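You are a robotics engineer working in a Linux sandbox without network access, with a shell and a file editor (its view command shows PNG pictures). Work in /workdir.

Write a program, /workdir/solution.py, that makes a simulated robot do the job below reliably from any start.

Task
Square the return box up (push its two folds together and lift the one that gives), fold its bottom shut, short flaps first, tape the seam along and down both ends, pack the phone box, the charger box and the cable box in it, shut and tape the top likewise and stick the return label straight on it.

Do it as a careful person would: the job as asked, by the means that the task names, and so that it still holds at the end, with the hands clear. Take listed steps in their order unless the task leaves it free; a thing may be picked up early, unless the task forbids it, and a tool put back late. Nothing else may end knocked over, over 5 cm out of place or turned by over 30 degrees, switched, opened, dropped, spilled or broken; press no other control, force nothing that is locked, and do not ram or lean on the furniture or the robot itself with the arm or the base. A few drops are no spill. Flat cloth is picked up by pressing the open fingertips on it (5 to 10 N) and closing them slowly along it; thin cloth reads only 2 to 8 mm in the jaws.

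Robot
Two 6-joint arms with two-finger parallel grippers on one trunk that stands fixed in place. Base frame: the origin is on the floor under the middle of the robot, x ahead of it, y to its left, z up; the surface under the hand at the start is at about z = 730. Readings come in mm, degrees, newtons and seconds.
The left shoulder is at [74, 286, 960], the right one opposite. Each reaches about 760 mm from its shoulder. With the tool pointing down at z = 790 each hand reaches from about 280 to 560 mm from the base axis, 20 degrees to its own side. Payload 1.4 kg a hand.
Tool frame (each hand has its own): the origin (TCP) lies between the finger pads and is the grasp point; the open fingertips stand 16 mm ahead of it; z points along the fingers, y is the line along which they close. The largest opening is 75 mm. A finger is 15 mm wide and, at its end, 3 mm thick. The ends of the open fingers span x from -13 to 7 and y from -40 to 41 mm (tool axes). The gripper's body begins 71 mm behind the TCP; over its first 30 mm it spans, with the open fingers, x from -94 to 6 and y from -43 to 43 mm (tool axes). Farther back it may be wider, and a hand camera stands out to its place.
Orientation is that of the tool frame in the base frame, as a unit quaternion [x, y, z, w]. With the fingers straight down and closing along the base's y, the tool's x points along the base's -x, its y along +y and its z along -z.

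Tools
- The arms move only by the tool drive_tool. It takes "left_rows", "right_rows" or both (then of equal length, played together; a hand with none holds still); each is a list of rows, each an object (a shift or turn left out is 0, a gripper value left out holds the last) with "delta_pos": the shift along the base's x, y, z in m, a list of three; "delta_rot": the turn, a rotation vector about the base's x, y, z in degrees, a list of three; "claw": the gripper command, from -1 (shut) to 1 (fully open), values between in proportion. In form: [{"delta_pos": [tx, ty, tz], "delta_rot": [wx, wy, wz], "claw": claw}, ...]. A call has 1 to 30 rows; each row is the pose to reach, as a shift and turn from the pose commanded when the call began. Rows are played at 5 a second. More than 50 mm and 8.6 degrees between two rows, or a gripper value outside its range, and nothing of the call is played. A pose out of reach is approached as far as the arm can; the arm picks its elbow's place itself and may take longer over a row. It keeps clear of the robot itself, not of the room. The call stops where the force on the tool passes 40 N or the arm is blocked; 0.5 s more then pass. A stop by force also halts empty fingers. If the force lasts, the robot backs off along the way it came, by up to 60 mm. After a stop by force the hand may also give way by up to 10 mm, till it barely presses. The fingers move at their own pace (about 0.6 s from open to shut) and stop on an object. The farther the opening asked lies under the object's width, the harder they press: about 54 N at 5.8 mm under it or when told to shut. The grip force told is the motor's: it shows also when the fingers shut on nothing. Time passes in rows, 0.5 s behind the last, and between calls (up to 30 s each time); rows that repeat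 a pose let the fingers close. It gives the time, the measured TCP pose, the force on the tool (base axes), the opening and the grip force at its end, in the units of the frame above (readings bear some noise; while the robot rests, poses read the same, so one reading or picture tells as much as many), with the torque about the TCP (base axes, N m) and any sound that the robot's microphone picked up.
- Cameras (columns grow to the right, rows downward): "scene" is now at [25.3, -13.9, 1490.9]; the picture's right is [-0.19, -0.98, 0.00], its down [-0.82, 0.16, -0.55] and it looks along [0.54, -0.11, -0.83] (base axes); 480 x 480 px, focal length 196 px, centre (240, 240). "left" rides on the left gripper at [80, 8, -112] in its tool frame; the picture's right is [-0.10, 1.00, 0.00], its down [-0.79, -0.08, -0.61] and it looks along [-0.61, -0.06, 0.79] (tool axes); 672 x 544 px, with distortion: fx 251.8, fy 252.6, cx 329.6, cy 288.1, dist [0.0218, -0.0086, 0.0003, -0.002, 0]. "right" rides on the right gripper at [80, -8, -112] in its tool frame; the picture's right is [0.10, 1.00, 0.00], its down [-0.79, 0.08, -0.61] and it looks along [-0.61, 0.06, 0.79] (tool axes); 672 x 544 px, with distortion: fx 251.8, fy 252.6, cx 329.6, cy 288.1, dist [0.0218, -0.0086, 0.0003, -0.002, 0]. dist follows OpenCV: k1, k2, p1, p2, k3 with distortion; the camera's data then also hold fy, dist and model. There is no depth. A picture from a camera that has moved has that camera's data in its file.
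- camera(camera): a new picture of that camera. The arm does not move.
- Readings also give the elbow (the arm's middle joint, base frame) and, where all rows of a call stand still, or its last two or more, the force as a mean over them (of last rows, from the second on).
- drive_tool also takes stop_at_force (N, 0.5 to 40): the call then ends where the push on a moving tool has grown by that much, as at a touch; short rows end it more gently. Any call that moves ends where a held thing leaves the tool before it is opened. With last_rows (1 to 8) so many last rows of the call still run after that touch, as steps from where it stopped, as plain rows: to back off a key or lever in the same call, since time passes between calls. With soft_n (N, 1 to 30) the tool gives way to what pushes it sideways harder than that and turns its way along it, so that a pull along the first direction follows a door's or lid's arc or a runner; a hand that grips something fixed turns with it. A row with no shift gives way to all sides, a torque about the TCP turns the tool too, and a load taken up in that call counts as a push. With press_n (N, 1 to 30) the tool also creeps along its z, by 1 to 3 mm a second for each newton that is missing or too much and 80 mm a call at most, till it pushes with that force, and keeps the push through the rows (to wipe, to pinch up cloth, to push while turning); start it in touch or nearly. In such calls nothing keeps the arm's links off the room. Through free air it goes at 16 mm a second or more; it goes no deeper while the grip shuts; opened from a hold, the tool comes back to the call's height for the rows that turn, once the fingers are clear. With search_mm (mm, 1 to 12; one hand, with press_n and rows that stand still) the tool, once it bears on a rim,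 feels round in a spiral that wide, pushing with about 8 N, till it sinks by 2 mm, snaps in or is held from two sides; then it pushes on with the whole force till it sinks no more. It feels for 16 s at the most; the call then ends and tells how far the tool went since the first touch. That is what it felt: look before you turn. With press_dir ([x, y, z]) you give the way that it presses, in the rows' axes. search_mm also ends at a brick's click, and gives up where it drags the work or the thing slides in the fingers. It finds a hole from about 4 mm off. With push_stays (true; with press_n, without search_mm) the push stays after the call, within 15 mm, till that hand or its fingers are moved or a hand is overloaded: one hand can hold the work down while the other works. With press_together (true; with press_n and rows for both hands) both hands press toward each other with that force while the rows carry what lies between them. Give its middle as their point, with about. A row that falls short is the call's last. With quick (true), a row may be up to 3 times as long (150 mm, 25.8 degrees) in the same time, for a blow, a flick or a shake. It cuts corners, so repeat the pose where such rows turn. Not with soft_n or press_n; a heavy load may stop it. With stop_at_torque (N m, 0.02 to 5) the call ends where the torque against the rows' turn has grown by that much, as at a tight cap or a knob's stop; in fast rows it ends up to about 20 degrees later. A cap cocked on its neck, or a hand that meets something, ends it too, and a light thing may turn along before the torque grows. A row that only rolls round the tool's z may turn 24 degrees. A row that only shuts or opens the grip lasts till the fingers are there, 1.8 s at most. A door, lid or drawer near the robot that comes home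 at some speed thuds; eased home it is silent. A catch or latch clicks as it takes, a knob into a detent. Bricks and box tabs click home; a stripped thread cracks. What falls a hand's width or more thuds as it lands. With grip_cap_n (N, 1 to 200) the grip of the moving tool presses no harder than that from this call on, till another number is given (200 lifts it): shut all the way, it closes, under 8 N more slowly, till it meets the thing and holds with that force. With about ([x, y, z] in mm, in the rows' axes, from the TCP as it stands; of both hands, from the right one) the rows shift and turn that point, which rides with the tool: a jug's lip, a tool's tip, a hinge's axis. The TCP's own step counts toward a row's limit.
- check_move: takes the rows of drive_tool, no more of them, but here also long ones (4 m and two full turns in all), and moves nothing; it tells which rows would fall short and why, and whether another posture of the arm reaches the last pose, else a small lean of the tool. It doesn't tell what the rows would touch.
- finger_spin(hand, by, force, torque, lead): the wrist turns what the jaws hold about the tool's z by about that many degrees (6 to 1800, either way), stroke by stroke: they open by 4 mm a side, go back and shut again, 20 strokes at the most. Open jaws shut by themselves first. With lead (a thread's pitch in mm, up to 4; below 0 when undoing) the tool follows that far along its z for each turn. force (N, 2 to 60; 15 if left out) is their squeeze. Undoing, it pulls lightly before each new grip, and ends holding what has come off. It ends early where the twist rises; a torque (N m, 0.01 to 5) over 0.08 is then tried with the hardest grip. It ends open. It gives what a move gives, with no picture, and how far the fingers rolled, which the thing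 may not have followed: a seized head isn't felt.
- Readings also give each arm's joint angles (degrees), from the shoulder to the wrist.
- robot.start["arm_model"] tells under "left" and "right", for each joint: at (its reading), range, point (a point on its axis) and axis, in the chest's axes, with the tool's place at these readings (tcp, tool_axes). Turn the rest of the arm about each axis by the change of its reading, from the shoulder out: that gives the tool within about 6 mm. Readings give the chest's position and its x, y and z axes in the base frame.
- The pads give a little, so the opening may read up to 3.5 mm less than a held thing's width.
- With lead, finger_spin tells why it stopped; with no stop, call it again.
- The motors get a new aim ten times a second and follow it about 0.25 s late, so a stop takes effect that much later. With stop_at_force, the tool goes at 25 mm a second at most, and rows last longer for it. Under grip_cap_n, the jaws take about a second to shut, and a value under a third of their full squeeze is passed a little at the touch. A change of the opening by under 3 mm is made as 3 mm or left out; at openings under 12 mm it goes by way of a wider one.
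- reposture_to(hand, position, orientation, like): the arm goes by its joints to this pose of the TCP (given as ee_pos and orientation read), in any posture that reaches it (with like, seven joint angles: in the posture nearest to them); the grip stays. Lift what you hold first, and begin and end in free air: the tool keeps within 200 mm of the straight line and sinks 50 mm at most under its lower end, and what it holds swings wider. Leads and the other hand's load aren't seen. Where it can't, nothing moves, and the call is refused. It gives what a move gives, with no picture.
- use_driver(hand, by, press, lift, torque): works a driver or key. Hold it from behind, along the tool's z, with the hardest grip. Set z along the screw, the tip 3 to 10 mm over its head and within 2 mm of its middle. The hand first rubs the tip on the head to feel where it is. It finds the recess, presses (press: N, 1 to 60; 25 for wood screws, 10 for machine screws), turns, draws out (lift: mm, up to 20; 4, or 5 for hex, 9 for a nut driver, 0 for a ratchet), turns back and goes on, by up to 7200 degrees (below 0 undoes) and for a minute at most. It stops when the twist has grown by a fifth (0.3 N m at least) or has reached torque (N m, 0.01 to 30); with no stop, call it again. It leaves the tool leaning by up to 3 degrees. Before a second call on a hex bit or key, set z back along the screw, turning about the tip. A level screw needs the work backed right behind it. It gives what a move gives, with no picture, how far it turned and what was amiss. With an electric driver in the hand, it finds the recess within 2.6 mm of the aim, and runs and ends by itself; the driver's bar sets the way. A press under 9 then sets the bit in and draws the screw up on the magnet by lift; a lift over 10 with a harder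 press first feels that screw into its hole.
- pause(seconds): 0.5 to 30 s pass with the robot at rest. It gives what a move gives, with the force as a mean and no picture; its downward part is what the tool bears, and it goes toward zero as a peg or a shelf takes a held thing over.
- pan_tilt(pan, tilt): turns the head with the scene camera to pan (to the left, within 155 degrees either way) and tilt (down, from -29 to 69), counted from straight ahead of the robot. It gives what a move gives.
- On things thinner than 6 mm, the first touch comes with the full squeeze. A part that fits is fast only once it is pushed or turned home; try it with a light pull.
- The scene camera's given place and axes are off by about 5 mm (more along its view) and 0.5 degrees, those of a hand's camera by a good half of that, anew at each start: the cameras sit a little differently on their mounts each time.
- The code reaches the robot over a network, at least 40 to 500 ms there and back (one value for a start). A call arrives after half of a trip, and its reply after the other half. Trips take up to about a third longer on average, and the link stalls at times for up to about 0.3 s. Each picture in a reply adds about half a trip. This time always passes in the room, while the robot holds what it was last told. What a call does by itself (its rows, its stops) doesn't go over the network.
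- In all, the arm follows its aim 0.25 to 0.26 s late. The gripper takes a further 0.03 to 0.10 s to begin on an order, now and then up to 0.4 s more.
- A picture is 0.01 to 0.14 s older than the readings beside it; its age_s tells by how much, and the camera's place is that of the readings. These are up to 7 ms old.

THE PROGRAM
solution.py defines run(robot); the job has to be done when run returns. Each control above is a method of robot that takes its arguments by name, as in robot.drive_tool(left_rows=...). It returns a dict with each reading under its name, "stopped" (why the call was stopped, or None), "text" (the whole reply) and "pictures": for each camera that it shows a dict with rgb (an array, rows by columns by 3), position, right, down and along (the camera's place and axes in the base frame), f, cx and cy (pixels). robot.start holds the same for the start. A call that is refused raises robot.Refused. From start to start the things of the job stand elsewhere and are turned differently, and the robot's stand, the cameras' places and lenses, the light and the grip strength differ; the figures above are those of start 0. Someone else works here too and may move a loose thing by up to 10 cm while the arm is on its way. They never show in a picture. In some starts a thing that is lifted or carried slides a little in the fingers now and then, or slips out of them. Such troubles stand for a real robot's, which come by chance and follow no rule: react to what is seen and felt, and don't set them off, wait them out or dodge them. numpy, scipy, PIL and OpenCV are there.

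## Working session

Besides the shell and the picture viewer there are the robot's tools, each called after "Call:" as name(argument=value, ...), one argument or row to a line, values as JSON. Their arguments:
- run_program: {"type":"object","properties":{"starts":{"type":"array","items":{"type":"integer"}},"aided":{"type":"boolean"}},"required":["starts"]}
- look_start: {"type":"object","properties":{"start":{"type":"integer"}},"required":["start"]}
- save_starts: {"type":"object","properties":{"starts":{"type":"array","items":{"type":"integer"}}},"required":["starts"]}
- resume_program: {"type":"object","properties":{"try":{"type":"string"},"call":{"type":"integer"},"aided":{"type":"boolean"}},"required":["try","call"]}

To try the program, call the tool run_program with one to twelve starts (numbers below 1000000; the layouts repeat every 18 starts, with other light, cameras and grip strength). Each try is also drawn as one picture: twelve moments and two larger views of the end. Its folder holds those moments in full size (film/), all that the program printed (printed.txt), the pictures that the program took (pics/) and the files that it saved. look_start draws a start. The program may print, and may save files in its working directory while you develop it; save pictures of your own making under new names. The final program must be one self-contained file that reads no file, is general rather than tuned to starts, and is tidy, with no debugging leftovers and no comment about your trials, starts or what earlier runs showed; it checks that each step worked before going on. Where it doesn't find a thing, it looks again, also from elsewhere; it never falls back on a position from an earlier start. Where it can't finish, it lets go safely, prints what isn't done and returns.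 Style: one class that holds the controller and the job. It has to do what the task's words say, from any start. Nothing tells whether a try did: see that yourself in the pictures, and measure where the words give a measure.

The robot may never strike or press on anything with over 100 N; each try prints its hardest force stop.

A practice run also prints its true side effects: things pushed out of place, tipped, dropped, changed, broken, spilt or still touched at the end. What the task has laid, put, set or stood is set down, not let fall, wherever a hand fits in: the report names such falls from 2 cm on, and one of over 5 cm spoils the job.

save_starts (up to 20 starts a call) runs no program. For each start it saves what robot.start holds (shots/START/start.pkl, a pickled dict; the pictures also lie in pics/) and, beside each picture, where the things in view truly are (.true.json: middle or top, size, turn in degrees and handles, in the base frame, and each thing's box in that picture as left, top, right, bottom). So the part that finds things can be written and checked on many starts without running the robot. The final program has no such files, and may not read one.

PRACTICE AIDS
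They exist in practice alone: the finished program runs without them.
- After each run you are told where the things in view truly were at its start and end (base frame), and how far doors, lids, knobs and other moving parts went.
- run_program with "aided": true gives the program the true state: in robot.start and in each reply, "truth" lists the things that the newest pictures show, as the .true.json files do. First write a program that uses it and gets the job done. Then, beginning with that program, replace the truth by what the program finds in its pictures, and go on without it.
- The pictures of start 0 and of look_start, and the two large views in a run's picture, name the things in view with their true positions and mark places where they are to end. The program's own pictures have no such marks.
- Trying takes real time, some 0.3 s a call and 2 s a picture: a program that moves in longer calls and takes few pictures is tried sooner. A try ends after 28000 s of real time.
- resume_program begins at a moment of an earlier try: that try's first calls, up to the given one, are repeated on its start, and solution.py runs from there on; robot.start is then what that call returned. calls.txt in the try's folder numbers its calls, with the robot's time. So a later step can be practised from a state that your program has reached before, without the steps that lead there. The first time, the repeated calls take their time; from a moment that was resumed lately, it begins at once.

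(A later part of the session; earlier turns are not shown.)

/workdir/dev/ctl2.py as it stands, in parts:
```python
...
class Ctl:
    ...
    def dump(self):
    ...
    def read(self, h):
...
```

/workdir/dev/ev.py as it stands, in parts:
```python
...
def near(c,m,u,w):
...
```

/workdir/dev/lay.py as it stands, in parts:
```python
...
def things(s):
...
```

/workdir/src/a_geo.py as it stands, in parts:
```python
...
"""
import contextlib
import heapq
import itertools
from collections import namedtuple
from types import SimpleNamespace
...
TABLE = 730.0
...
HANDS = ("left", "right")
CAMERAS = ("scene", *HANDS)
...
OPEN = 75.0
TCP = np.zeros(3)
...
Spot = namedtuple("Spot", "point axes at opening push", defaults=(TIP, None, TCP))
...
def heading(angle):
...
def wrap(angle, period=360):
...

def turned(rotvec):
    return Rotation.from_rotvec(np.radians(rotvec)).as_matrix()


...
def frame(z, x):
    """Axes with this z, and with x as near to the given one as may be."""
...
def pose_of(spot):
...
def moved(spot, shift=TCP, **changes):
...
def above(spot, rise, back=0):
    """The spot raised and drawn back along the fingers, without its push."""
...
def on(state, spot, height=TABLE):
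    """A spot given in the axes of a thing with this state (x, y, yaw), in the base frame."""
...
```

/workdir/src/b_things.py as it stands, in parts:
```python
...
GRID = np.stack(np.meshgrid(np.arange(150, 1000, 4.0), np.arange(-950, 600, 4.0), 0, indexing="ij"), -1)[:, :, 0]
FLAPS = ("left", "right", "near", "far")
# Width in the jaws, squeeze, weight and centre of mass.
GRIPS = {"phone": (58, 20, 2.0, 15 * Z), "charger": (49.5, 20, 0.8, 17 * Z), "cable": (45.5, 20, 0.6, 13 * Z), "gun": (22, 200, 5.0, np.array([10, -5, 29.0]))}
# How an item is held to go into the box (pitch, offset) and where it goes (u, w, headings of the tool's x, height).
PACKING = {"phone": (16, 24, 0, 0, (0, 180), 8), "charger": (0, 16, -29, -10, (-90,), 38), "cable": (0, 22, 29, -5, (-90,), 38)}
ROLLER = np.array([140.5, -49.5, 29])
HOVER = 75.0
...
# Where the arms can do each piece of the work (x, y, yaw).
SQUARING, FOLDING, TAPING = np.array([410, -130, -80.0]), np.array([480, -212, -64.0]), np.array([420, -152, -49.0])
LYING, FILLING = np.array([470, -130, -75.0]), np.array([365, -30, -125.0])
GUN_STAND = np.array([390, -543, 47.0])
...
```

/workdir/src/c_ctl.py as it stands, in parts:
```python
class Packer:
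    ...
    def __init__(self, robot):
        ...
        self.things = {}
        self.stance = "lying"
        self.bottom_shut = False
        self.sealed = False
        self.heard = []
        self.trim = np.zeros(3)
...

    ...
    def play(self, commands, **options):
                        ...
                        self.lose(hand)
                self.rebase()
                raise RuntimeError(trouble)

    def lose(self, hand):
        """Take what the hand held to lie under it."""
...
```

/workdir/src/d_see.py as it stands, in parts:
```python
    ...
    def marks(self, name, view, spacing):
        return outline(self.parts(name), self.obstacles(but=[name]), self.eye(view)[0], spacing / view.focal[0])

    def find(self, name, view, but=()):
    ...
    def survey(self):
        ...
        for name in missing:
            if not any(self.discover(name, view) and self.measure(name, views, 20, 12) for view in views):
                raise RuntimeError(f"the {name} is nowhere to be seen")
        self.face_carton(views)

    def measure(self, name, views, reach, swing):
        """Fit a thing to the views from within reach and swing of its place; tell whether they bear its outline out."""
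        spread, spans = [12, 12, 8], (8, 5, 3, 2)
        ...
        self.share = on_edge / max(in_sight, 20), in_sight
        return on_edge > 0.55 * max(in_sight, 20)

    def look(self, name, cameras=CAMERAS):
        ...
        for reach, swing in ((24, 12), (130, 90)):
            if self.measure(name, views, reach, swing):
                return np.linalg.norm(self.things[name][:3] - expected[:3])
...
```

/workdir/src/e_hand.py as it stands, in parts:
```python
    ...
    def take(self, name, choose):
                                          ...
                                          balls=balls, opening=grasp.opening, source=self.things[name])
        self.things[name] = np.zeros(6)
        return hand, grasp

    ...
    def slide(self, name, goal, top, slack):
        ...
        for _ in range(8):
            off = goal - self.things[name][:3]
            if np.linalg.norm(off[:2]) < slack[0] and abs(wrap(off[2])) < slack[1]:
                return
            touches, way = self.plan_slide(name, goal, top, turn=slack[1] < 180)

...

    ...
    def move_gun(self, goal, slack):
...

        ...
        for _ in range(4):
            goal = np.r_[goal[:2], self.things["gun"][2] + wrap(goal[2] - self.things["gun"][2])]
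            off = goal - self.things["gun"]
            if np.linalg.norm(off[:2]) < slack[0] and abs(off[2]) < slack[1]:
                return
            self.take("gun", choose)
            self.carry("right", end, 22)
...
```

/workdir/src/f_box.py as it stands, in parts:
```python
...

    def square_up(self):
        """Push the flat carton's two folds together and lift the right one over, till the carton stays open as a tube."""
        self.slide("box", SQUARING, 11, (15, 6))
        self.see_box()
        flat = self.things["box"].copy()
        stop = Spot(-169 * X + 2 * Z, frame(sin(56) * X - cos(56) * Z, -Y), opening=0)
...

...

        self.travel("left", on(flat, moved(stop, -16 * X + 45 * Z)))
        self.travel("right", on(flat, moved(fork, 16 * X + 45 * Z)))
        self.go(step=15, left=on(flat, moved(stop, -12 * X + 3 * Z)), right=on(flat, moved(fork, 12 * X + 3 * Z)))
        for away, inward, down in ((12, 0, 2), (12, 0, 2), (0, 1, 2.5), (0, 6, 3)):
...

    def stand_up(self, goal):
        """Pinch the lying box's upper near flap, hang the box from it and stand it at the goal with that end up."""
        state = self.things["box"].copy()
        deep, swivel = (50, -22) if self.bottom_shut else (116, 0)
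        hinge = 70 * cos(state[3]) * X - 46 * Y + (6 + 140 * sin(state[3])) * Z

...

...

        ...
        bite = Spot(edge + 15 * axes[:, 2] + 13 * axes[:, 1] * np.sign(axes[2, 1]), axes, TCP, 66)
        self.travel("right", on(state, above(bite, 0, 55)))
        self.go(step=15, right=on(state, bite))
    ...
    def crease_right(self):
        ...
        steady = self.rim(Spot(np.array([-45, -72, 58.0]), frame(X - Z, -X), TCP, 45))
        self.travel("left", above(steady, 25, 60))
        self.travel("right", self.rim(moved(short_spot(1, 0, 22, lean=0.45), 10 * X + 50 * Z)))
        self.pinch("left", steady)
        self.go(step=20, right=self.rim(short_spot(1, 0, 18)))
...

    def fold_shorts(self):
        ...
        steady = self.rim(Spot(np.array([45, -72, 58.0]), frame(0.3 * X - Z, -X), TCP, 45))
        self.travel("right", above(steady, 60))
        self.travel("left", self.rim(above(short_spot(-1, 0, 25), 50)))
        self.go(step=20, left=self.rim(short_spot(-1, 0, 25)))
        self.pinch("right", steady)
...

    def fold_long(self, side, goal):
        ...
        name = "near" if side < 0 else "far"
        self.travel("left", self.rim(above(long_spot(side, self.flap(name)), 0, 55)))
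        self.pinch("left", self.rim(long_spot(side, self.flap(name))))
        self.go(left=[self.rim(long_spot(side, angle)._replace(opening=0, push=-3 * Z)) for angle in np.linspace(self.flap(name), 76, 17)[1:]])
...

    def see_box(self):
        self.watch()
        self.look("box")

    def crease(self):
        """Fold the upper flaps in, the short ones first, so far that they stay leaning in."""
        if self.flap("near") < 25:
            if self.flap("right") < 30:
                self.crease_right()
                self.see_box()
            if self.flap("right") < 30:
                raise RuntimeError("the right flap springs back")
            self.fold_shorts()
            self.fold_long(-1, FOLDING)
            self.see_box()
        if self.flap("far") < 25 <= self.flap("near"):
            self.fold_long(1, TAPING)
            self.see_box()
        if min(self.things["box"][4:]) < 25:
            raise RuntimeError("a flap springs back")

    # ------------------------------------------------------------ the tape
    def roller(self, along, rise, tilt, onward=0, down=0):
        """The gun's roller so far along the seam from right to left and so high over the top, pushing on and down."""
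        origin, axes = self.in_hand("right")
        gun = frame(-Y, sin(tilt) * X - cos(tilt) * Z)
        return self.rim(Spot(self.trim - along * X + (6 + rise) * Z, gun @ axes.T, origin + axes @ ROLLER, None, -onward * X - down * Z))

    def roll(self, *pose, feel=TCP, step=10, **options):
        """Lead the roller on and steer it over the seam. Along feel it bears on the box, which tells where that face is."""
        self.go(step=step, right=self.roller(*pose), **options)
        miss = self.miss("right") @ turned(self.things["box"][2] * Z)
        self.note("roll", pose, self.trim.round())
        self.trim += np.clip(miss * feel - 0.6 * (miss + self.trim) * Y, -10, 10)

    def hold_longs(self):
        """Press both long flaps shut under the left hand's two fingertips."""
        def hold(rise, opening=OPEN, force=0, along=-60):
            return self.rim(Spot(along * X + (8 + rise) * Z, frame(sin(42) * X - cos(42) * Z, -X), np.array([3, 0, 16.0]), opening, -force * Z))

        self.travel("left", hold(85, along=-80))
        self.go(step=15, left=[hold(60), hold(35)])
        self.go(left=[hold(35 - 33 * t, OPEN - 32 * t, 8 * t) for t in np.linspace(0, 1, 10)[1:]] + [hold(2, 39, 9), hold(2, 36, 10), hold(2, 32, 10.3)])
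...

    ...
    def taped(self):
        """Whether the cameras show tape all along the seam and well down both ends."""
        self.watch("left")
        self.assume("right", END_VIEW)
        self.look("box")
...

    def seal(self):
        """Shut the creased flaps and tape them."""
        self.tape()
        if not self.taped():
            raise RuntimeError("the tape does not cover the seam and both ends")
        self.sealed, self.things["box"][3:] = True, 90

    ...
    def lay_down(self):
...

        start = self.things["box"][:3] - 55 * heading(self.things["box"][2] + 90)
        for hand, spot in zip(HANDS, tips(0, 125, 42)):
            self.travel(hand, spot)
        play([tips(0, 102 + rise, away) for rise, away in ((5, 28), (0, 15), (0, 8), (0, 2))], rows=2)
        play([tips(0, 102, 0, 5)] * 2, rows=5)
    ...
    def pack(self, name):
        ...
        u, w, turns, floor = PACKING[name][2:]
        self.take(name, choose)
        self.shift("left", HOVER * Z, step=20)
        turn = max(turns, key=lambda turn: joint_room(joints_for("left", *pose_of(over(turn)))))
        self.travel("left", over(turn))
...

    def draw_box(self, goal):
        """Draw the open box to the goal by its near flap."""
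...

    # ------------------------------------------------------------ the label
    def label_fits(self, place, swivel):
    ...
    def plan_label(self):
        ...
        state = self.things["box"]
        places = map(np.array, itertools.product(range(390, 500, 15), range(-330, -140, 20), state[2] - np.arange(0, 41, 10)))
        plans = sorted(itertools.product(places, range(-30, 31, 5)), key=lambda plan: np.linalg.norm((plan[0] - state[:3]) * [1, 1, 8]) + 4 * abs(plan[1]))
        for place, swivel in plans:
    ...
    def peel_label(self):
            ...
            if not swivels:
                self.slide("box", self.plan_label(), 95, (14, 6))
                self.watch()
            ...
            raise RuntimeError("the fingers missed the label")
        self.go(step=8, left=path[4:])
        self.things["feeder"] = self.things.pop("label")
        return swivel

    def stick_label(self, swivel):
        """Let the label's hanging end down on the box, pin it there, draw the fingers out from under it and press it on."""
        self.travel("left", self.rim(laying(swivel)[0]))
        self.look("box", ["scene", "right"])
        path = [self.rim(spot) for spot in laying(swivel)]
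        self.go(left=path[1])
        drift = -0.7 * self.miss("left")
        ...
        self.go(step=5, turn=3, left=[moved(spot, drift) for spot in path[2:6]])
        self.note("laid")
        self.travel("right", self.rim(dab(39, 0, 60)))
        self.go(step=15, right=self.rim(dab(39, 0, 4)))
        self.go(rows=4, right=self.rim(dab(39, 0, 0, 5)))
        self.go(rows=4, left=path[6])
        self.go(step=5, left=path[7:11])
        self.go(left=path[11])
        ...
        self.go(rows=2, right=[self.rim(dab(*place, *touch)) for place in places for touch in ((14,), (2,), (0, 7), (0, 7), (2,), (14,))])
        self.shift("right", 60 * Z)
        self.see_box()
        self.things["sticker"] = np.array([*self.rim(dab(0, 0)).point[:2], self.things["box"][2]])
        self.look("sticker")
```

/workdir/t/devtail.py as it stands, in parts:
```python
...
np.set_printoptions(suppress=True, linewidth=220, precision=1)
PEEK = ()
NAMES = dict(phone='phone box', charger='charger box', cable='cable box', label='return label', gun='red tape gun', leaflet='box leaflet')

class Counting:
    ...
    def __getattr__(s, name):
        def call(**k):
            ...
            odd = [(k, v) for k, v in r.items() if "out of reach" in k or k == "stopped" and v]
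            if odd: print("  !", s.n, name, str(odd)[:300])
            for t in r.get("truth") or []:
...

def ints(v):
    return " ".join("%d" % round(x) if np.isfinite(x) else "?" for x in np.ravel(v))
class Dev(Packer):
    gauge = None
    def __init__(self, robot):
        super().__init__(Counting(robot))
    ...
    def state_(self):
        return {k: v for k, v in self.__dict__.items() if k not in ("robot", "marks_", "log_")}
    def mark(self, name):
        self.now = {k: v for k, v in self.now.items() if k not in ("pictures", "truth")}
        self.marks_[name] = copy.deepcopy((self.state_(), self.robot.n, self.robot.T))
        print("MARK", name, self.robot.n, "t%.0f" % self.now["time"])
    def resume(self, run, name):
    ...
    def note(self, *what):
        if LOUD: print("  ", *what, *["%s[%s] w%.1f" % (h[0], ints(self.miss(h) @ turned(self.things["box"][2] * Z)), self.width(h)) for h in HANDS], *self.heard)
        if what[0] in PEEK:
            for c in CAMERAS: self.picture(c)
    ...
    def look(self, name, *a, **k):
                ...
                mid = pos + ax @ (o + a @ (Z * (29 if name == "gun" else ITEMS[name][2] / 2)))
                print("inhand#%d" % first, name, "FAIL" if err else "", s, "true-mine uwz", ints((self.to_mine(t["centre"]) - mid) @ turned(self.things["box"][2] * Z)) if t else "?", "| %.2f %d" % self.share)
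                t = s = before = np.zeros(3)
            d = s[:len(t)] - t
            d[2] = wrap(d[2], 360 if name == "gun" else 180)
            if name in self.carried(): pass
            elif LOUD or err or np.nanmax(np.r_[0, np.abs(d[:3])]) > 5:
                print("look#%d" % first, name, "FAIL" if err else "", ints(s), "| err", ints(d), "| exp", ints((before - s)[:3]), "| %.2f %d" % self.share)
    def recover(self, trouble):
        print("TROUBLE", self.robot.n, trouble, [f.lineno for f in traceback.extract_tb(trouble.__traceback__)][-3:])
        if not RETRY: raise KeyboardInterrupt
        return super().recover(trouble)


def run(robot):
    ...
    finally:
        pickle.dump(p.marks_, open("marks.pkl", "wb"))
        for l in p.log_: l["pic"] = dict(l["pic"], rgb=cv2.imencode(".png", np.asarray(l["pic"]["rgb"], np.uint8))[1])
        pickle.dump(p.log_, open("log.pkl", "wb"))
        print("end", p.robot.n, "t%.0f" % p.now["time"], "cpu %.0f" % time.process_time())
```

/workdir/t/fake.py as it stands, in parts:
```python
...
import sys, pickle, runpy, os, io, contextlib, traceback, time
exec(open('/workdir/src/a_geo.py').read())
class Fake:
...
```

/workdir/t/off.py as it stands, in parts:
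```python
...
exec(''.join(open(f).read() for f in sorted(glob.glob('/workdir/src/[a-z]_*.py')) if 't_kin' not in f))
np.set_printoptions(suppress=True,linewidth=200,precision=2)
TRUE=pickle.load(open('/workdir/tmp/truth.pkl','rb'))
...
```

```bash
cd /workdir && cat > src/g_job.py <<'E'

    # ------------------------------------------------------------ the job
    def gun_is_back(self):
        return "gun" not in self.homes or "gun" not in self.carried() and near(self.things["gun"], self.homes["gun"], (25, 15))

    def put_gun_back(self):
        self.move_gun(self.homes["gun"], (20, 10))

    def undone(self):
        """What is left to do, in order, each with the step that does it."""
        if not self.surveyed:
            return [("find the things, fold, pack, tape and label the box", self.survey)]
        skew, *flaps = self.things["box"][3:]
        bottom, lying, folded = not self.bottom_shut, self.stance == "lying", min(flaps) > LEANING
        steps = [(bottom and lying and skew < 65, "square the box up", self.square_up),
                 (bottom and lying, "stand the box bottom up", self.stand_up),
                 (bottom and not folded, "fold the bottom shut", self.crease),
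                 (bottom and not self.sealed, "tape the bottom", self.seal),
                 (bottom, "turn the box over", self.lay_down),
                 (bottom or lying, "stand the box upright", self.stand_up),
                 *((name in self.things, f"pack the {name} box", functools.partial(self.pack, name)) for name in ITEMS),
                 (bottom or not folded, "fold the top shut", self.crease),
                 (bottom or not self.sealed, "tape the top", self.seal),
                 ("label" in self.things, "take the label", self.peel_label),
                 ("sticker" not in self.things, "lay the label on the box", self.lay_label),
                 (not self.labelled, "press the label on straight", self.press_label),
                 (not self.gun_is_back(), "put the tape gun back", self.put_gun_back)]
        return [(what, step) for due, what, step in steps if due]

    def attempt(self, *steps):
        """Do the steps; give what went wrong, if anything did."""
        try:
            for step in steps:
                step()
        except (RuntimeError, ValueError, self.robot.Refused) as trouble:
            return trouble

    def work(self):
        """Do the job. Where a step goes wrong, get clear, look everything over and go on from what is seen."""
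        tries, trouble = Counter(), None
        while self.undone() and tries[self.undone()[0][0]] < TRIES:
            what, step = self.undone()[0]
            tries[what] += 1
            trouble = self.attempt(step)
            if trouble:
                self.attempt(self.recover, self.review)
        if not self.gun_is_back() and self.attempt(self.put_gun_back):
            self.attempt(self.recover)
        for hand in HANDS:
            self.attempt(functools.partial(self.park, hand))
        if self.undone():
            print(f"Not done: {'; '.join(what for what, _ in self.undone())}.", f"Last trouble: {trouble}." * bool(trouble))
        else:
            print("The box is folded, packed, taped and labelled.")

    def recover(self):
        """Take the hands off the work, and put what they carry back where it came from."""
        self.rebase()
        for hand in HANDS:
            with contextlib.suppress(RuntimeError):
                has_label = hand == "left" and self.swivel is not None
                if not self.held[hand] and not has_label and self.opening[hand] < self.width(hand) + 1:
                    self.grip(hand, min(OPEN, self.width(hand) + 22))
                rest = self.aim[hand]
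                retreats = [above(rest, rise, back) for rise, back in ((50, 0),) * bool(self.held[hand]) + ((25, 55), (0, 55), (40, 0), (0, 25))]
                self.go(step=15, **{hand: next((spot for spot in retreats if joint_room(joints_for(hand, *pose_of(spot))) > 4), rest)})
        for hand in HANDS:
            with contextlib.suppress(RuntimeError):
                if self.held[hand]:
                    self.carry(hand, self.held[hand].source, 30)

    def review(self):
        """Look the table over for whatever may have moved."""
        if not self.surveyed:
            return
        self.park()
        view, lost = self.picture("scene"), {}
        for name in (*ITEMS, "gun"):
            if name in self.things and name not in self.carried():
                lost[name] = self.things[name].copy()
                if self.measure(name, [view], 10, 8) > FITS:
                    del lost[name]
                else:
                    del self.things[name]
        for name, state in lost.items():
            if not self.discover(name, view):
                self.things[name] = state
        self.review_box()

    def review_box(self):
        """Find out how the box stands and how far it is folded."""
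        self.watch()
        views, known, shut = [self.picture(camera) for camera in CAMERAS], self.things["box"], self.bottom_shut
        forms = [(self.stance, shut, known[3:])]
        if self.sealed:
            forms += [("lying", True, (90, 0, 0, 0, 0))] * (not shut)
        else:
            forms += [("lying", shut, (skew, 0, 0, 0, 0)) for skew in ((90,) if shut else (2, 25, 55, 85))]
            forms += [("standing", shut, (90 if shut or any(flaps) else 82, *flaps)) for flaps in FOLDS]
        fits = []
        for self.stance, self.bottom_shut, form in forms:
            self.things["box"] = np.r_[known[:3], form]
            fits.append((self.measure("box", views, 150, 60) + 0.03 * (not fits), self.stance, self.bottom_shut, self.things["box"]))
        self.note("review", *[(round(fit[0], 2), fit[1][0], *fit[3][3:].round().astype(int).tolist()) for fit in sorted(fits, key=lambda fit: -fit[0])[:3]])
        _, self.stance, self.bottom_shut, self.things["box"] = max([(FITS, forms[0][0], shut, known), *fits], key=lambda fit: fit[0])
        self.sealed &= self.stance == "standing"
E
cat > src/z_run.py <<'E'


def run(robot):
    Packer(robot).work()
E
python3 - <<'E'
def edit(f, *pairs):
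    s=open(f).read()
    for a,b in pairs:
        assert s.count(a)==1,(f,a,s.count(a))
        s=s.replace(a,b)
    open(f,'w').write(s)
open('/workdir/t/ed.py','w').write('''def edit(f, *pairs):
    f="/workdir/"+f
    s=open(f).read()
    for a,b in pairs:
        assert s.count(a)==1,(f,a,s.count(a))
        s=s.replace(a,b)
    open(f,'w').write(s)
''')
edit('src/a_geo.py',("import contextlib\n","import contextlib\nimport functools\n"),("from collections import namedtuple","from collections import Counter, namedtuple"),
("def turned(rotvec):",'''def near(state, goal, slack):
    """Whether a state (x, y, yaw) is within the slack (mm, degrees) of the goal."""
    return np.linalg.norm(state[:2] - goal[:2]) < slack[0] and abs(wrap(state[2] - goal[2])) <= slack[1]


def turned(rotvec):'''))
edit('src/b_things.py',('FLAPS = ("left", "right", "near", "far")\n','''FLAPS = ("left", "right", "near", "far")
FOLDS = ((0, 0, 0, 0), (0, 55, 0, 0), (55, 55, 0, 0), (85, 85, 42, 0), (85, 85, 42, 42), (90, 90, 90, 90))
LEANING = 25         # a flap that stays in by more than this is creased
FITS = 0.55          # the share of a thing's outline that the pictures must bear out
TRIES = 5
'''))
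edit('src/c_ctl.py',('''        self.stance = "lying"
        self.bottom_shut = False
        self.sealed = False
''','''        self.homes = {}
        self.table = TABLE_TOP
        self.stance = "lying"
        self.surveyed = self.bottom_shut = self.sealed = self.labelled = False
        self.swivel = None
'''))
edit('src/d_see.py',("self.measure(name, views, 20, 12) for","self.measure(name, views, 20, 12) > FITS for"),
("tell whether they bear its outline out.","give the share of its outline that they bear out."),
("return on_edge > 0.55 * max(in_sight, 20)","return on_edge / max(in_sight, 20)"),
("if self.measure(name, views, reach, swing):","if self.measure(name, views, reach, swing) > FITS:"),
("        self.face_carton(views)\n","        self.face_carton(views)\n        self.surveyed = True\n"),
("        self.rebase()\n        self.park()\n","        self.rebase()\n        self.things.clear()\n        self.park()\n"))
edit('src/e_hand.py',("        self.things[name] = np.zeros(6)\n","        self.homes.setdefault(name, self.things[name])\n        self.things[name] = np.zeros(6)\n"),
("""            off = goal - self.things[name][:3]
            if np.linalg.norm(off[:2]) < slack[0] and abs(wrap(off[2])) < slack[1]:
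""","""            if near(self.things[name], goal, slack):
"""),
("""            goal = np.r_[goal[:2], self.things["gun"][2] + wrap(goal[2] - self.things["gun"][2])]
            off = goal - self.things["gun"]
            if np.linalg.norm(off[:2]) < slack[0] and abs(off[2]) < slack[1]:
                return
""","""            if near(self.things["gun"], goal, slack):
                return
            goal = np.r_[goal[:2], self.things["gun"][2] + wrap(goal[2] - self.things["gun"][2])]
"""))
s=open('src/f_box.py').read()
a=s.index("    def draw_box(self, goal):"); b=s.index("    # ------------------------------------------------------------ the label")
s=s[:a]+s[b:]
open('src/f_box.py','w').write(s)
edit('src/f_box.py',
('''    def square_up(self):''','''    def see_box(self):
        self.watch()
        self.look("box")

    def approach(self, **spots):
        """Bring the hands to spots by the box, and make sure that it was not moved meanwhile."""
        for hand, spot in spots.items():
            self.travel(hand, spot)
        known = self.things["box"].copy()
        if self.look("box") > 18:
            raise RuntimeError("the box has been moved")
        self.things["box"] = known

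    def bring_box(self, goal, slack=(25, 8)):
        """Bring the box to within the slack (mm, degrees) of a goal, if it is not there."""
        if self.sealed or self.stance == "lying":
            return self.slide("box", goal, balls_of(self.parts("box"))[:, 2].max() + 2 - TABLE, (slack[0], 180))
        for _ in range(4):
            if near(self.things["box"], goal, slack):
                return
            self.draw_box(goal)
        raise RuntimeError("the box does not come to its place")

    def draw_box(self, goal):
        """Draw the open box toward the goal by one of its long flaps."""
        start = self.things["box"][:3].copy()
        from_above = Spot(np.array([-45, -77, 58.0]), frame(0.9 * X + 0.2 * Y - Z, -X), TCP, 45)
        grasps = [from_above] * int(self.flap("near") < LEANING) + [long_spot(1, self.flap("far")), long_spot(-1, self.flap("near"))]
        for part, grasp in itertools.product((1, 0.5), grasps):
            way = start + np.outer(np.linspace(0, part, 20), np.r_[goal[:2] - start[:2], wrap(goal[2] - start[2])])
            if self.can_reach("left", [self.rim(above(grasp, 0, back), state) for state in way[::19] for back in (0, 55)], self.obstacles(but=["box"])):
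                break
        else:
            raise RuntimeError("the box is out of reach")
        self.approach(left=self.rim(above(grasp, 10, 55)))
        self.pinch("left", self.rim(grasp))
        self.go(step=12, turn=3, left=[self.rim(grasp._replace(opening=0), state) for state in way[1:]])
        self.things["box"][:3] = way[-1]
        self.unpinch("left", 0, 55)
        self.see_box()

    def square_up(self):'''),
('''    def see_box(self):
        self.watch()
        self.look("box")

    def crease(self):''','''    def crease(self):'''),
('''        self.slide("box", SQUARING, 11, (15, 6))
        self.see_box()
''','''        self.clear_table()
        self.slide("box", SQUARING, 11, (15, 6))
        self.move_gun(GUN_STAND, (25, 8))
        self.see_box()
'''),
('''        self.travel("left", on(flat, moved(stop, -16 * X + 45 * Z)))
        self.travel("right", on(flat, moved(fork, 16 * X + 45 * Z)))
''','''        self.approach(left=on(flat, moved(stop, -16 * X + 45 * Z)), right=on(flat, moved(fork, 16 * X + 45 * Z)))
'''),
('''    def stand_up(self, goal):
        """Pinch the lying box's upper near flap, hang the box from it and stand it at the goal with that end up."""
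        state = self.things["box"].copy()
        deep, swivel = (50, -22) if self.bottom_shut else (116, 0)
''','''    def stand_up(self):
        """Pinch the lying box's upper near flap, hang the box from it and stand it with that end up."""
        place, goal, deep, swivel = (LYING, FILLING, 50, -22) if self.bottom_shut else (SQUARED, FOLDING, 116, 0)
        self.bring_box(place, (45, 180))
        state = self.things["box"].copy()
'''),
('''self.travel("right", on(state, above(bite, 0, 55)))''','''self.approach(right=on(state, above(bite, 0, 55)))'''),
('''        self.travel("left", above(steady, 25, 60))
        self.travel("right", self.rim(moved(short_spot(1, 0, 22, lean=0.45), 10 * X + 50 * Z)))
''','''        self.approach(left=above(steady, 25, 60), right=self.rim(moved(short_spot(1, 0, 22, lean=0.45), 10 * X + 50 * Z)))
'''),
('''        self.travel("right", above(steady, 60))
        self.travel("left", self.rim(above(short_spot(-1, 0, 25), 50)))
''','''        self.approach(right=above(steady, 60), left=self.rim(above(short_spot(-1, 0, 25), 50)))
'''),
('''        self.travel("left", self.rim(above(long_spot(side, self.flap(name)), 0, 55)))
''','''        self.approach(left=self.rim(above(long_spot(side, self.flap(name)), 0, 55)))
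'''),
('''        if self.flap("near") < 25:
            if''','''        if self.flap("near") < LEANING:
            self.bring_box(FOLDING)
            if'''),
('''        if self.flap("far") < 25 <= self.flap("near"):
''','''        if self.flap("far") < LEANING < self.flap("near"):
            self.bring_box(FOLDING, (40, 12))
'''),
('''min(self.things["box"][4:]) < 25:''','''min(self.things["box"][4:]) < LEANING:'''),
('''        self.travel("left", hold(85, along=-80))
''','''        self.approach(left=hold(85, along=-80))
'''),
('''        self.tape()
        if not self.taped():
''','''        if min(self.things["box"][6:]) < 80 or not self.taped():
            self.bring_box(TAPING, (30, 7))
            self.tape()
        if not self.taped():
'''),
('''        start = self.things["box"][:3] - 55 * heading(self.things["box"][2] + 90)
        for hand, spot in zip(HANDS, tips(0, 125, 42)):
            self.travel(hand, spot)
''','''        self.bring_box(TAPING, (35, 180))
        start = self.things["box"][:3] - 55 * heading(self.things["box"][2] + 90)
        self.approach(**dict(zip(HANDS, tips(0, 125, 42))))
'''),
('''        self.take(name, choose)
        self.shift("left", HOVER * Z, step=20)
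''','''        self.bring_box(FILLING, (30, 10))
        if not self.packing_grasp(name):
            self.clear_table()
        self.take(name, choose)
        self.shift("left", HOVER * Z, step=20)
'''),
('''self.slide("box", self.plan_label(), 95, (14, 6))''','''self.bring_box(self.plan_label(), (14, 180))'''),
('''        places = map(np.array, itertools.product(range(390, 500, 15), range(-330, -140, 20), state[2] - np.arange(0, 41, 10)))
''','''        places = map(np.array, itertools.product(range(390, 500, 15), range(-330, -140, 20), state[2:3]))
'''),
("np.linalg.norm((plan[0] - state[:3]) * [1, 1, 8])","np.linalg.norm(plan[0] - state[:3])"),
('''        self.go(step=8, left=path[4:])
        self.things["feeder"] = self.things.pop("label")
        return swivel

    def stick_label(self, swivel):
        """Let the label's hanging end down on the box, pin it there, draw the fingers out from under it and press it on."""
        self.travel("left", self.rim(laying(swivel)[0]))
        self.look("box", ["scene", "right"])
        path = [self.rim(spot) for spot in laying(swivel)]
''','''        self.swivel, self.things["feeder"] = swivel, self.things.pop("label")
        self.go(step=8, left=path[4:])

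    def lay_label(self):
        """Let the label's hanging end down on the box, pin it there and draw the fingers out from under it."""
        self.travel("left", self.rim(laying(self.swivel)[0]))
        self.look("box", ["scene", "right"])
        path = [self.rim(spot) for spot in laying(self.swivel)]
'''),
('''        self.note("laid")
''','''        self.note("laid")
        self.things["sticker"] = np.array([*self.rim(dab(0, 0)).point[:2], self.things["box"][2]])
'''),
('''        self.go(rows=4, left=path[6])
''','''        self.swivel = None
        self.go(rows=4, left=path[6])
'''),
('''        self.watch("left")
        places = (''','''        self.shift("right", 60 * Z)

    def press_label(self):
        """Press the label down all over, and see that it lies straight on the top."""
        self.watch("left")
        self.travel("right", self.rim(dab(39, 0, 60)))
        places = ('''),
('''        self.things["sticker"] = np.array([*self.rim(dab(0, 0)).point[:2], self.things["box"][2]])
        self.look("sticker")
''','''        self.look("sticker")
        self.labelled = near(self.things["sticker"], np.array([*self.rim(dab(0, 0)).point[:2], self.things["box"][2]]), (30, 8))
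'''))
edit('src/b_things.py',("SQUARING, FOLDING, TAPING = np.array([410, -130, -80.0]), np.array([480, -212, -64.0]), np.array([420, -152, -49.0])\n",
"SQUARING, SQUARED = np.array([410, -130, -80.0]), np.array([400, -67, -80.0])\nFOLDING, TAPING = np.array([480, -212, -64.0]), np.array([420, -152, -49.0])\n"))
edit('t/devtail.py',("gun='red tape gun',","gun='red tape gun', sticker='return label',"),
('''    def recover(self, trouble):
        print("TROUBLE", self.robot.n, trouble, [f.lineno for f in traceback.extract_tb(trouble.__traceback__)][-3:])
        if not RETRY: raise KeyboardInterrupt
        return super().recover(trouble)
''','''    def attempt(self, *steps):
        name = getattr(steps[0], "__name__", None) or steps[0].args[0]
        if name not in ("recover", "left", "right"):
            key = name + str(sum(k.rstrip("0123456789") == name for k in self.marks_))
            self.mark(key)
            if key == STOP: raise KeyboardInterrupt
        trouble = super().attempt(*steps)
        if trouble:
            print("TROUBLE", self.robot.n, repr(trouble), [f.name + ":%d" % f.lineno for f in traceback.extract_tb(trouble.__traceback__)][1:][-4:])
            self.troubles_ += 1
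            if self.troubles_ > RETRY: raise KeyboardInterrupt
        return trouble
'''),
('''        print("MARK", name, self.robot.n, "t%.0f" % self.now["time"])''','''        print("@", name, self.robot.n, end="\\n" if LOUD else " ")'''),
("PEEK = ()\n","PEEK, STOP = (), None\n"),
("    gauge = None\n","    gauge, troubles_ = None, 0\n"),
('''        if LOUD: print("  ", *what, *["%s[%s] w%.1f" % (h[0], ints(self.miss(h) @ turned(self.things["box"][2] * Z)), self.width(h)) for h in HANDS], *self.heard)
''','''        line = " ".join(map(str, ["  ", *what, *["%s[%s] w%.1f" % (h[0], ints(self.miss(h) @ turned(self.things["box"][2] * Z)), self.width(h)) for h in HANDS]]))
        say(line, what[0] == "review", self.robot.n)
'''),
('''def ints(v):''','''FULL = []


def say(line, always=False, n=0):
    FULL.append("%d %s" % (n, line))
    if LOUD or always: print(line)


def ints(v):'''),
('''                print("inhand#%d" % first, name, "FAIL" if err else "", s, "true-mine uwz", ints((self.to_mine(t["centre"]) - mid) @ turned(self.things["box"][2] * Z)) if t else "?", "| %.2f %d" % self.share)
''','''                say(" ".join(map(str, ["inhand#%d" % first, name, "FAIL" if err else "", s, "true-mine uwz", ints((self.to_mine(t["centre"]) - mid) @ turned(self.things["box"][2] * Z)) if t else "?", "| %.2f %d" % self.share])), err, n)
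'''),
('''            elif LOUD or err or np.nanmax(np.r_[0, np.abs(d[:3])]) > 5:
                print("look#%d" % first, name, "FAIL" if err else "", ints(s), "| err", ints(d), "| exp", ints((before - s)[:3]), "| %.2f %d" % self.share)
''','''            else:
                say(" ".join(["look#%d" % first, name, "FAIL" if err else "", ints(s), "| err", ints(d), "| exp", ints((before - s)[:3]), "| %.2f %d" % self.share]), err or np.nanmax(np.r_[0, np.abs(d[:3])]) > 7 or np.abs(before - s)[:2].max() > 25, n)
'''),
("            d[2] = wrap(d[2], 360 if name == \"gun\" else 180)\n","            d[2] = wrap(d[2], 360 if name == \"gun\" else 90 if name == \"sticker\" else 180)\n"),
('''        pickle.dump(p.marks_, open("marks.pkl", "wb"))
''','''        pickle.dump(p.marks_, open("marks.pkl", "wb"))
        open("full.txt", "w").write("\\n".join(FULL))
'''),
('''        self.marks_[name] = copy''','''        FULL.append("%d @ %s" % (self.robot.n, name))
        self.marks_[name] = copy'''),
('''not in ("robot", "marks_", "log_")''','''not in ("robot", "marks_", "log_", "troubles_")'''),
('''            if odd: print("  !", s.n, name, str(odd)[:300])''','''            if odd: say("  ! %d %s %s" % (s.n, name, str(odd)[:200]), True, s.n)'''))
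E
sed -i "s|^np.set_printoptions(suppress=True,linewidth=200,precision=2)|Packer.note=lambda *a: None\n&|" t/off.py
cat > t/s1.py <<'E'

RESUME, LOUD, RETRY, PEEK, STOP = None, False, 5, (), None
def script(p):
    p.work()
E
./mk s1 && cd t && python3 plan.py 'range(18)' gun 2>&1 | cut -c1-200; python3 -c "
import pickle; T=pickle.load(open('/workdir/tmp/truth.pkl','rb'))
for s in range(18): print(s, T[s].get('gun'), T[s]['label'], T[s]['box'])"
```

```text
1856 solution.py
0 slide box 17 [ 410 -130  -90] room 50 r8 slide box 17 [ 410 -130  -80] room 124 l8 r8  t4
1 slide box 17 [ 410 -130 -122] room 15 r0 slide box 17 [ 410 -130  -80] room 13 l8 r8  t4
2 slide box 17 [ 410 -130  -80] room 108 l8 r10  t2
3 slide box 17 [ 410 -130 -119] room 31 r8 slide box 17 [ 410 -130  -80] room 81 l8 r8  t4
4 slide box 17 [ 410 -130  -80] room 39 l8 r8  t4
5 slide cable 17 [491   1 -82] room 27 r22 slide box 17 [ 410 -130  -72] room 31 r8 slide box 17 [ 410 -130  -80] room 95 l8 r8  t4
6 slide box 17 [ 410 -130  -94] room 49 r8 slide box 17 [ 410 -130  -80] room 94 l8 r8  t4
7 slide box 17 [ 410 -130 -106] room 26 r8 slide box 17 [ 410 -130  -80] room 49 l8 r8  t4
8 slide box 17 [ 410 -130 -109] room 17 r8 slide box 17 [ 410 -130  -80] room 45 l8 r8  t3
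9 slide box 17 [ 410 -130  -95] room 78 r8 slide box 17 [ 410 -130  -80] room 70 l8 r8  t4
10 slide box 9 [ 379 -232 -122] room 31 r8 slide box 17 [ 410 -130  -80] room 25 l22 r8  t4
11 slide box 17 [ 410 -130  -98] room 72 r8 slide box 17 [ 410 -130  -80] room 104 l8 r8  t4
12 slide box 17 [ 410 -130 -103] room 18 r8 slide box 17 [ 410 -130  -80] room 47 l8 r8  t3
13 slide box 17 [ 410 -130 -116] room 50 r8 slide box 17 [ 410 -130  -80] room 55 l8 r8  t4
14 slide box 17 [ 410 -130  -77] room 28 r8  t4
15 slide box 17 [ 410 -130 -172] room 22 r8 slide box 17 [ 410 -130 -122] room 21 l15 r8 slide box 17 [ 410 -130  -80] room 27 l8 r8  t5
16 slide box 17 [ 410 -130  -80] room 39 l22 r8  t4
17 slide box 17 [ 410 -130 -138] room 24 r8 slide box 17 [ 410 -130  -88] room 25 l15 r8 slide box 17 [ 410 -130  -80] room 101 l8 r8  t4
0 [ 519. -645.    6.] [695. -27. -95.] [ 535.63086524 -362.02290484  -90.15371318]
1 [ 462. -545.  -10.] [622.  25. -89.] [ 320.67599583 -227.23958068 -122.20744338]
2 [ 539. -512.   33.] [682.  88. -92.] [ 328.85050758  -69.8003283  -125.20533037]
3 [ 503. -582.  -13.] [701. -34. -94.] [ 483.47996894 -280.46731651 -118.5363213 ]
4 [ 473. -407.    5.] [632. 188. -57.] [ 351.02613354 -142.0903513   -81.65354479]
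5 [ 530. -660.   28.] [655. -45. -90.] [ 516.29989066 -327.4362488   -72.01107578]
6 [ 536. -565.   26.] [661.  28. -90.] [ 410.80170986 -270.94628699  -93.62305989]
7 [ 504. -579.   -5.] [647.  22. -92.] [ 485.43286695 -277.98714986 -106.43784189]
8 [ 528. -596.   -8.] [ 650.   -8. -107.] [ 534.25801915 -295.93189961 -108.75774727]
9 [ 526. -542.    5.] [ 598.  151. -103.] [ 473.82311268 -200.18796879  -95.3806725 ]
10 None [ 626.  -78. -107.] [ 348.47620967 -334.7711338  -122.08100984]
11 [ 507. -592.   -2.] [681.   8. -88.] [ 447.03897437 -229.38467749  -97.66804721]
12 [ 545. -623.    9.] [642.  12. -65.] [ 514.81733965 -312.83700424 -102.75309686]
13 [ 467. -580.  -14.] [676.  16. -96.] [ 408.45979024 -272.0892798  -116.31824507]
14 [ 508. -627.   20.] [625. -10. -90.] [ 493.72603784 -273.4521487   -77.15206818]
15 [ 502. -595.   35.] [607.  43. -82.] [ 450.17651492 -277.06739605 -172.18250246]
16 [ 514. -455.   24.] [649.  60. -87.] [ 380.64068281 -234.94226627 -113.25133666]
17 [ 429. -562.   -5.] [660. -27. -92.] [ 445.02730117 -299.41790062 -137.62534074]
```

```bash
cd /workdir && python3 - <<'E'
exec(open('t/ed.py').read())
edit('src/d_see.py',("""        return outline(self.parts(name), self.obstacles(but=[name]), self.eye(view)[0], spacing / view.focal[0])
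""","""        others = [part for other in self.things if other not in (name, "sticker") for part in self.parts(other, whole=True)]
        return outline(self.parts(name), others, self.eye(view)[0], spacing / view.focal[0])
"""))
edit('src/g_job.py',("""    def put_gun_back(self):
""","""    def put_gun_back(self):
        if self.sealed and self.room_round("gun", [self.homes["gun"]]) < 12:
            self.bring_box(TAPING)
"""))
E
./mk s1
```

```text
1859 solution.py
```

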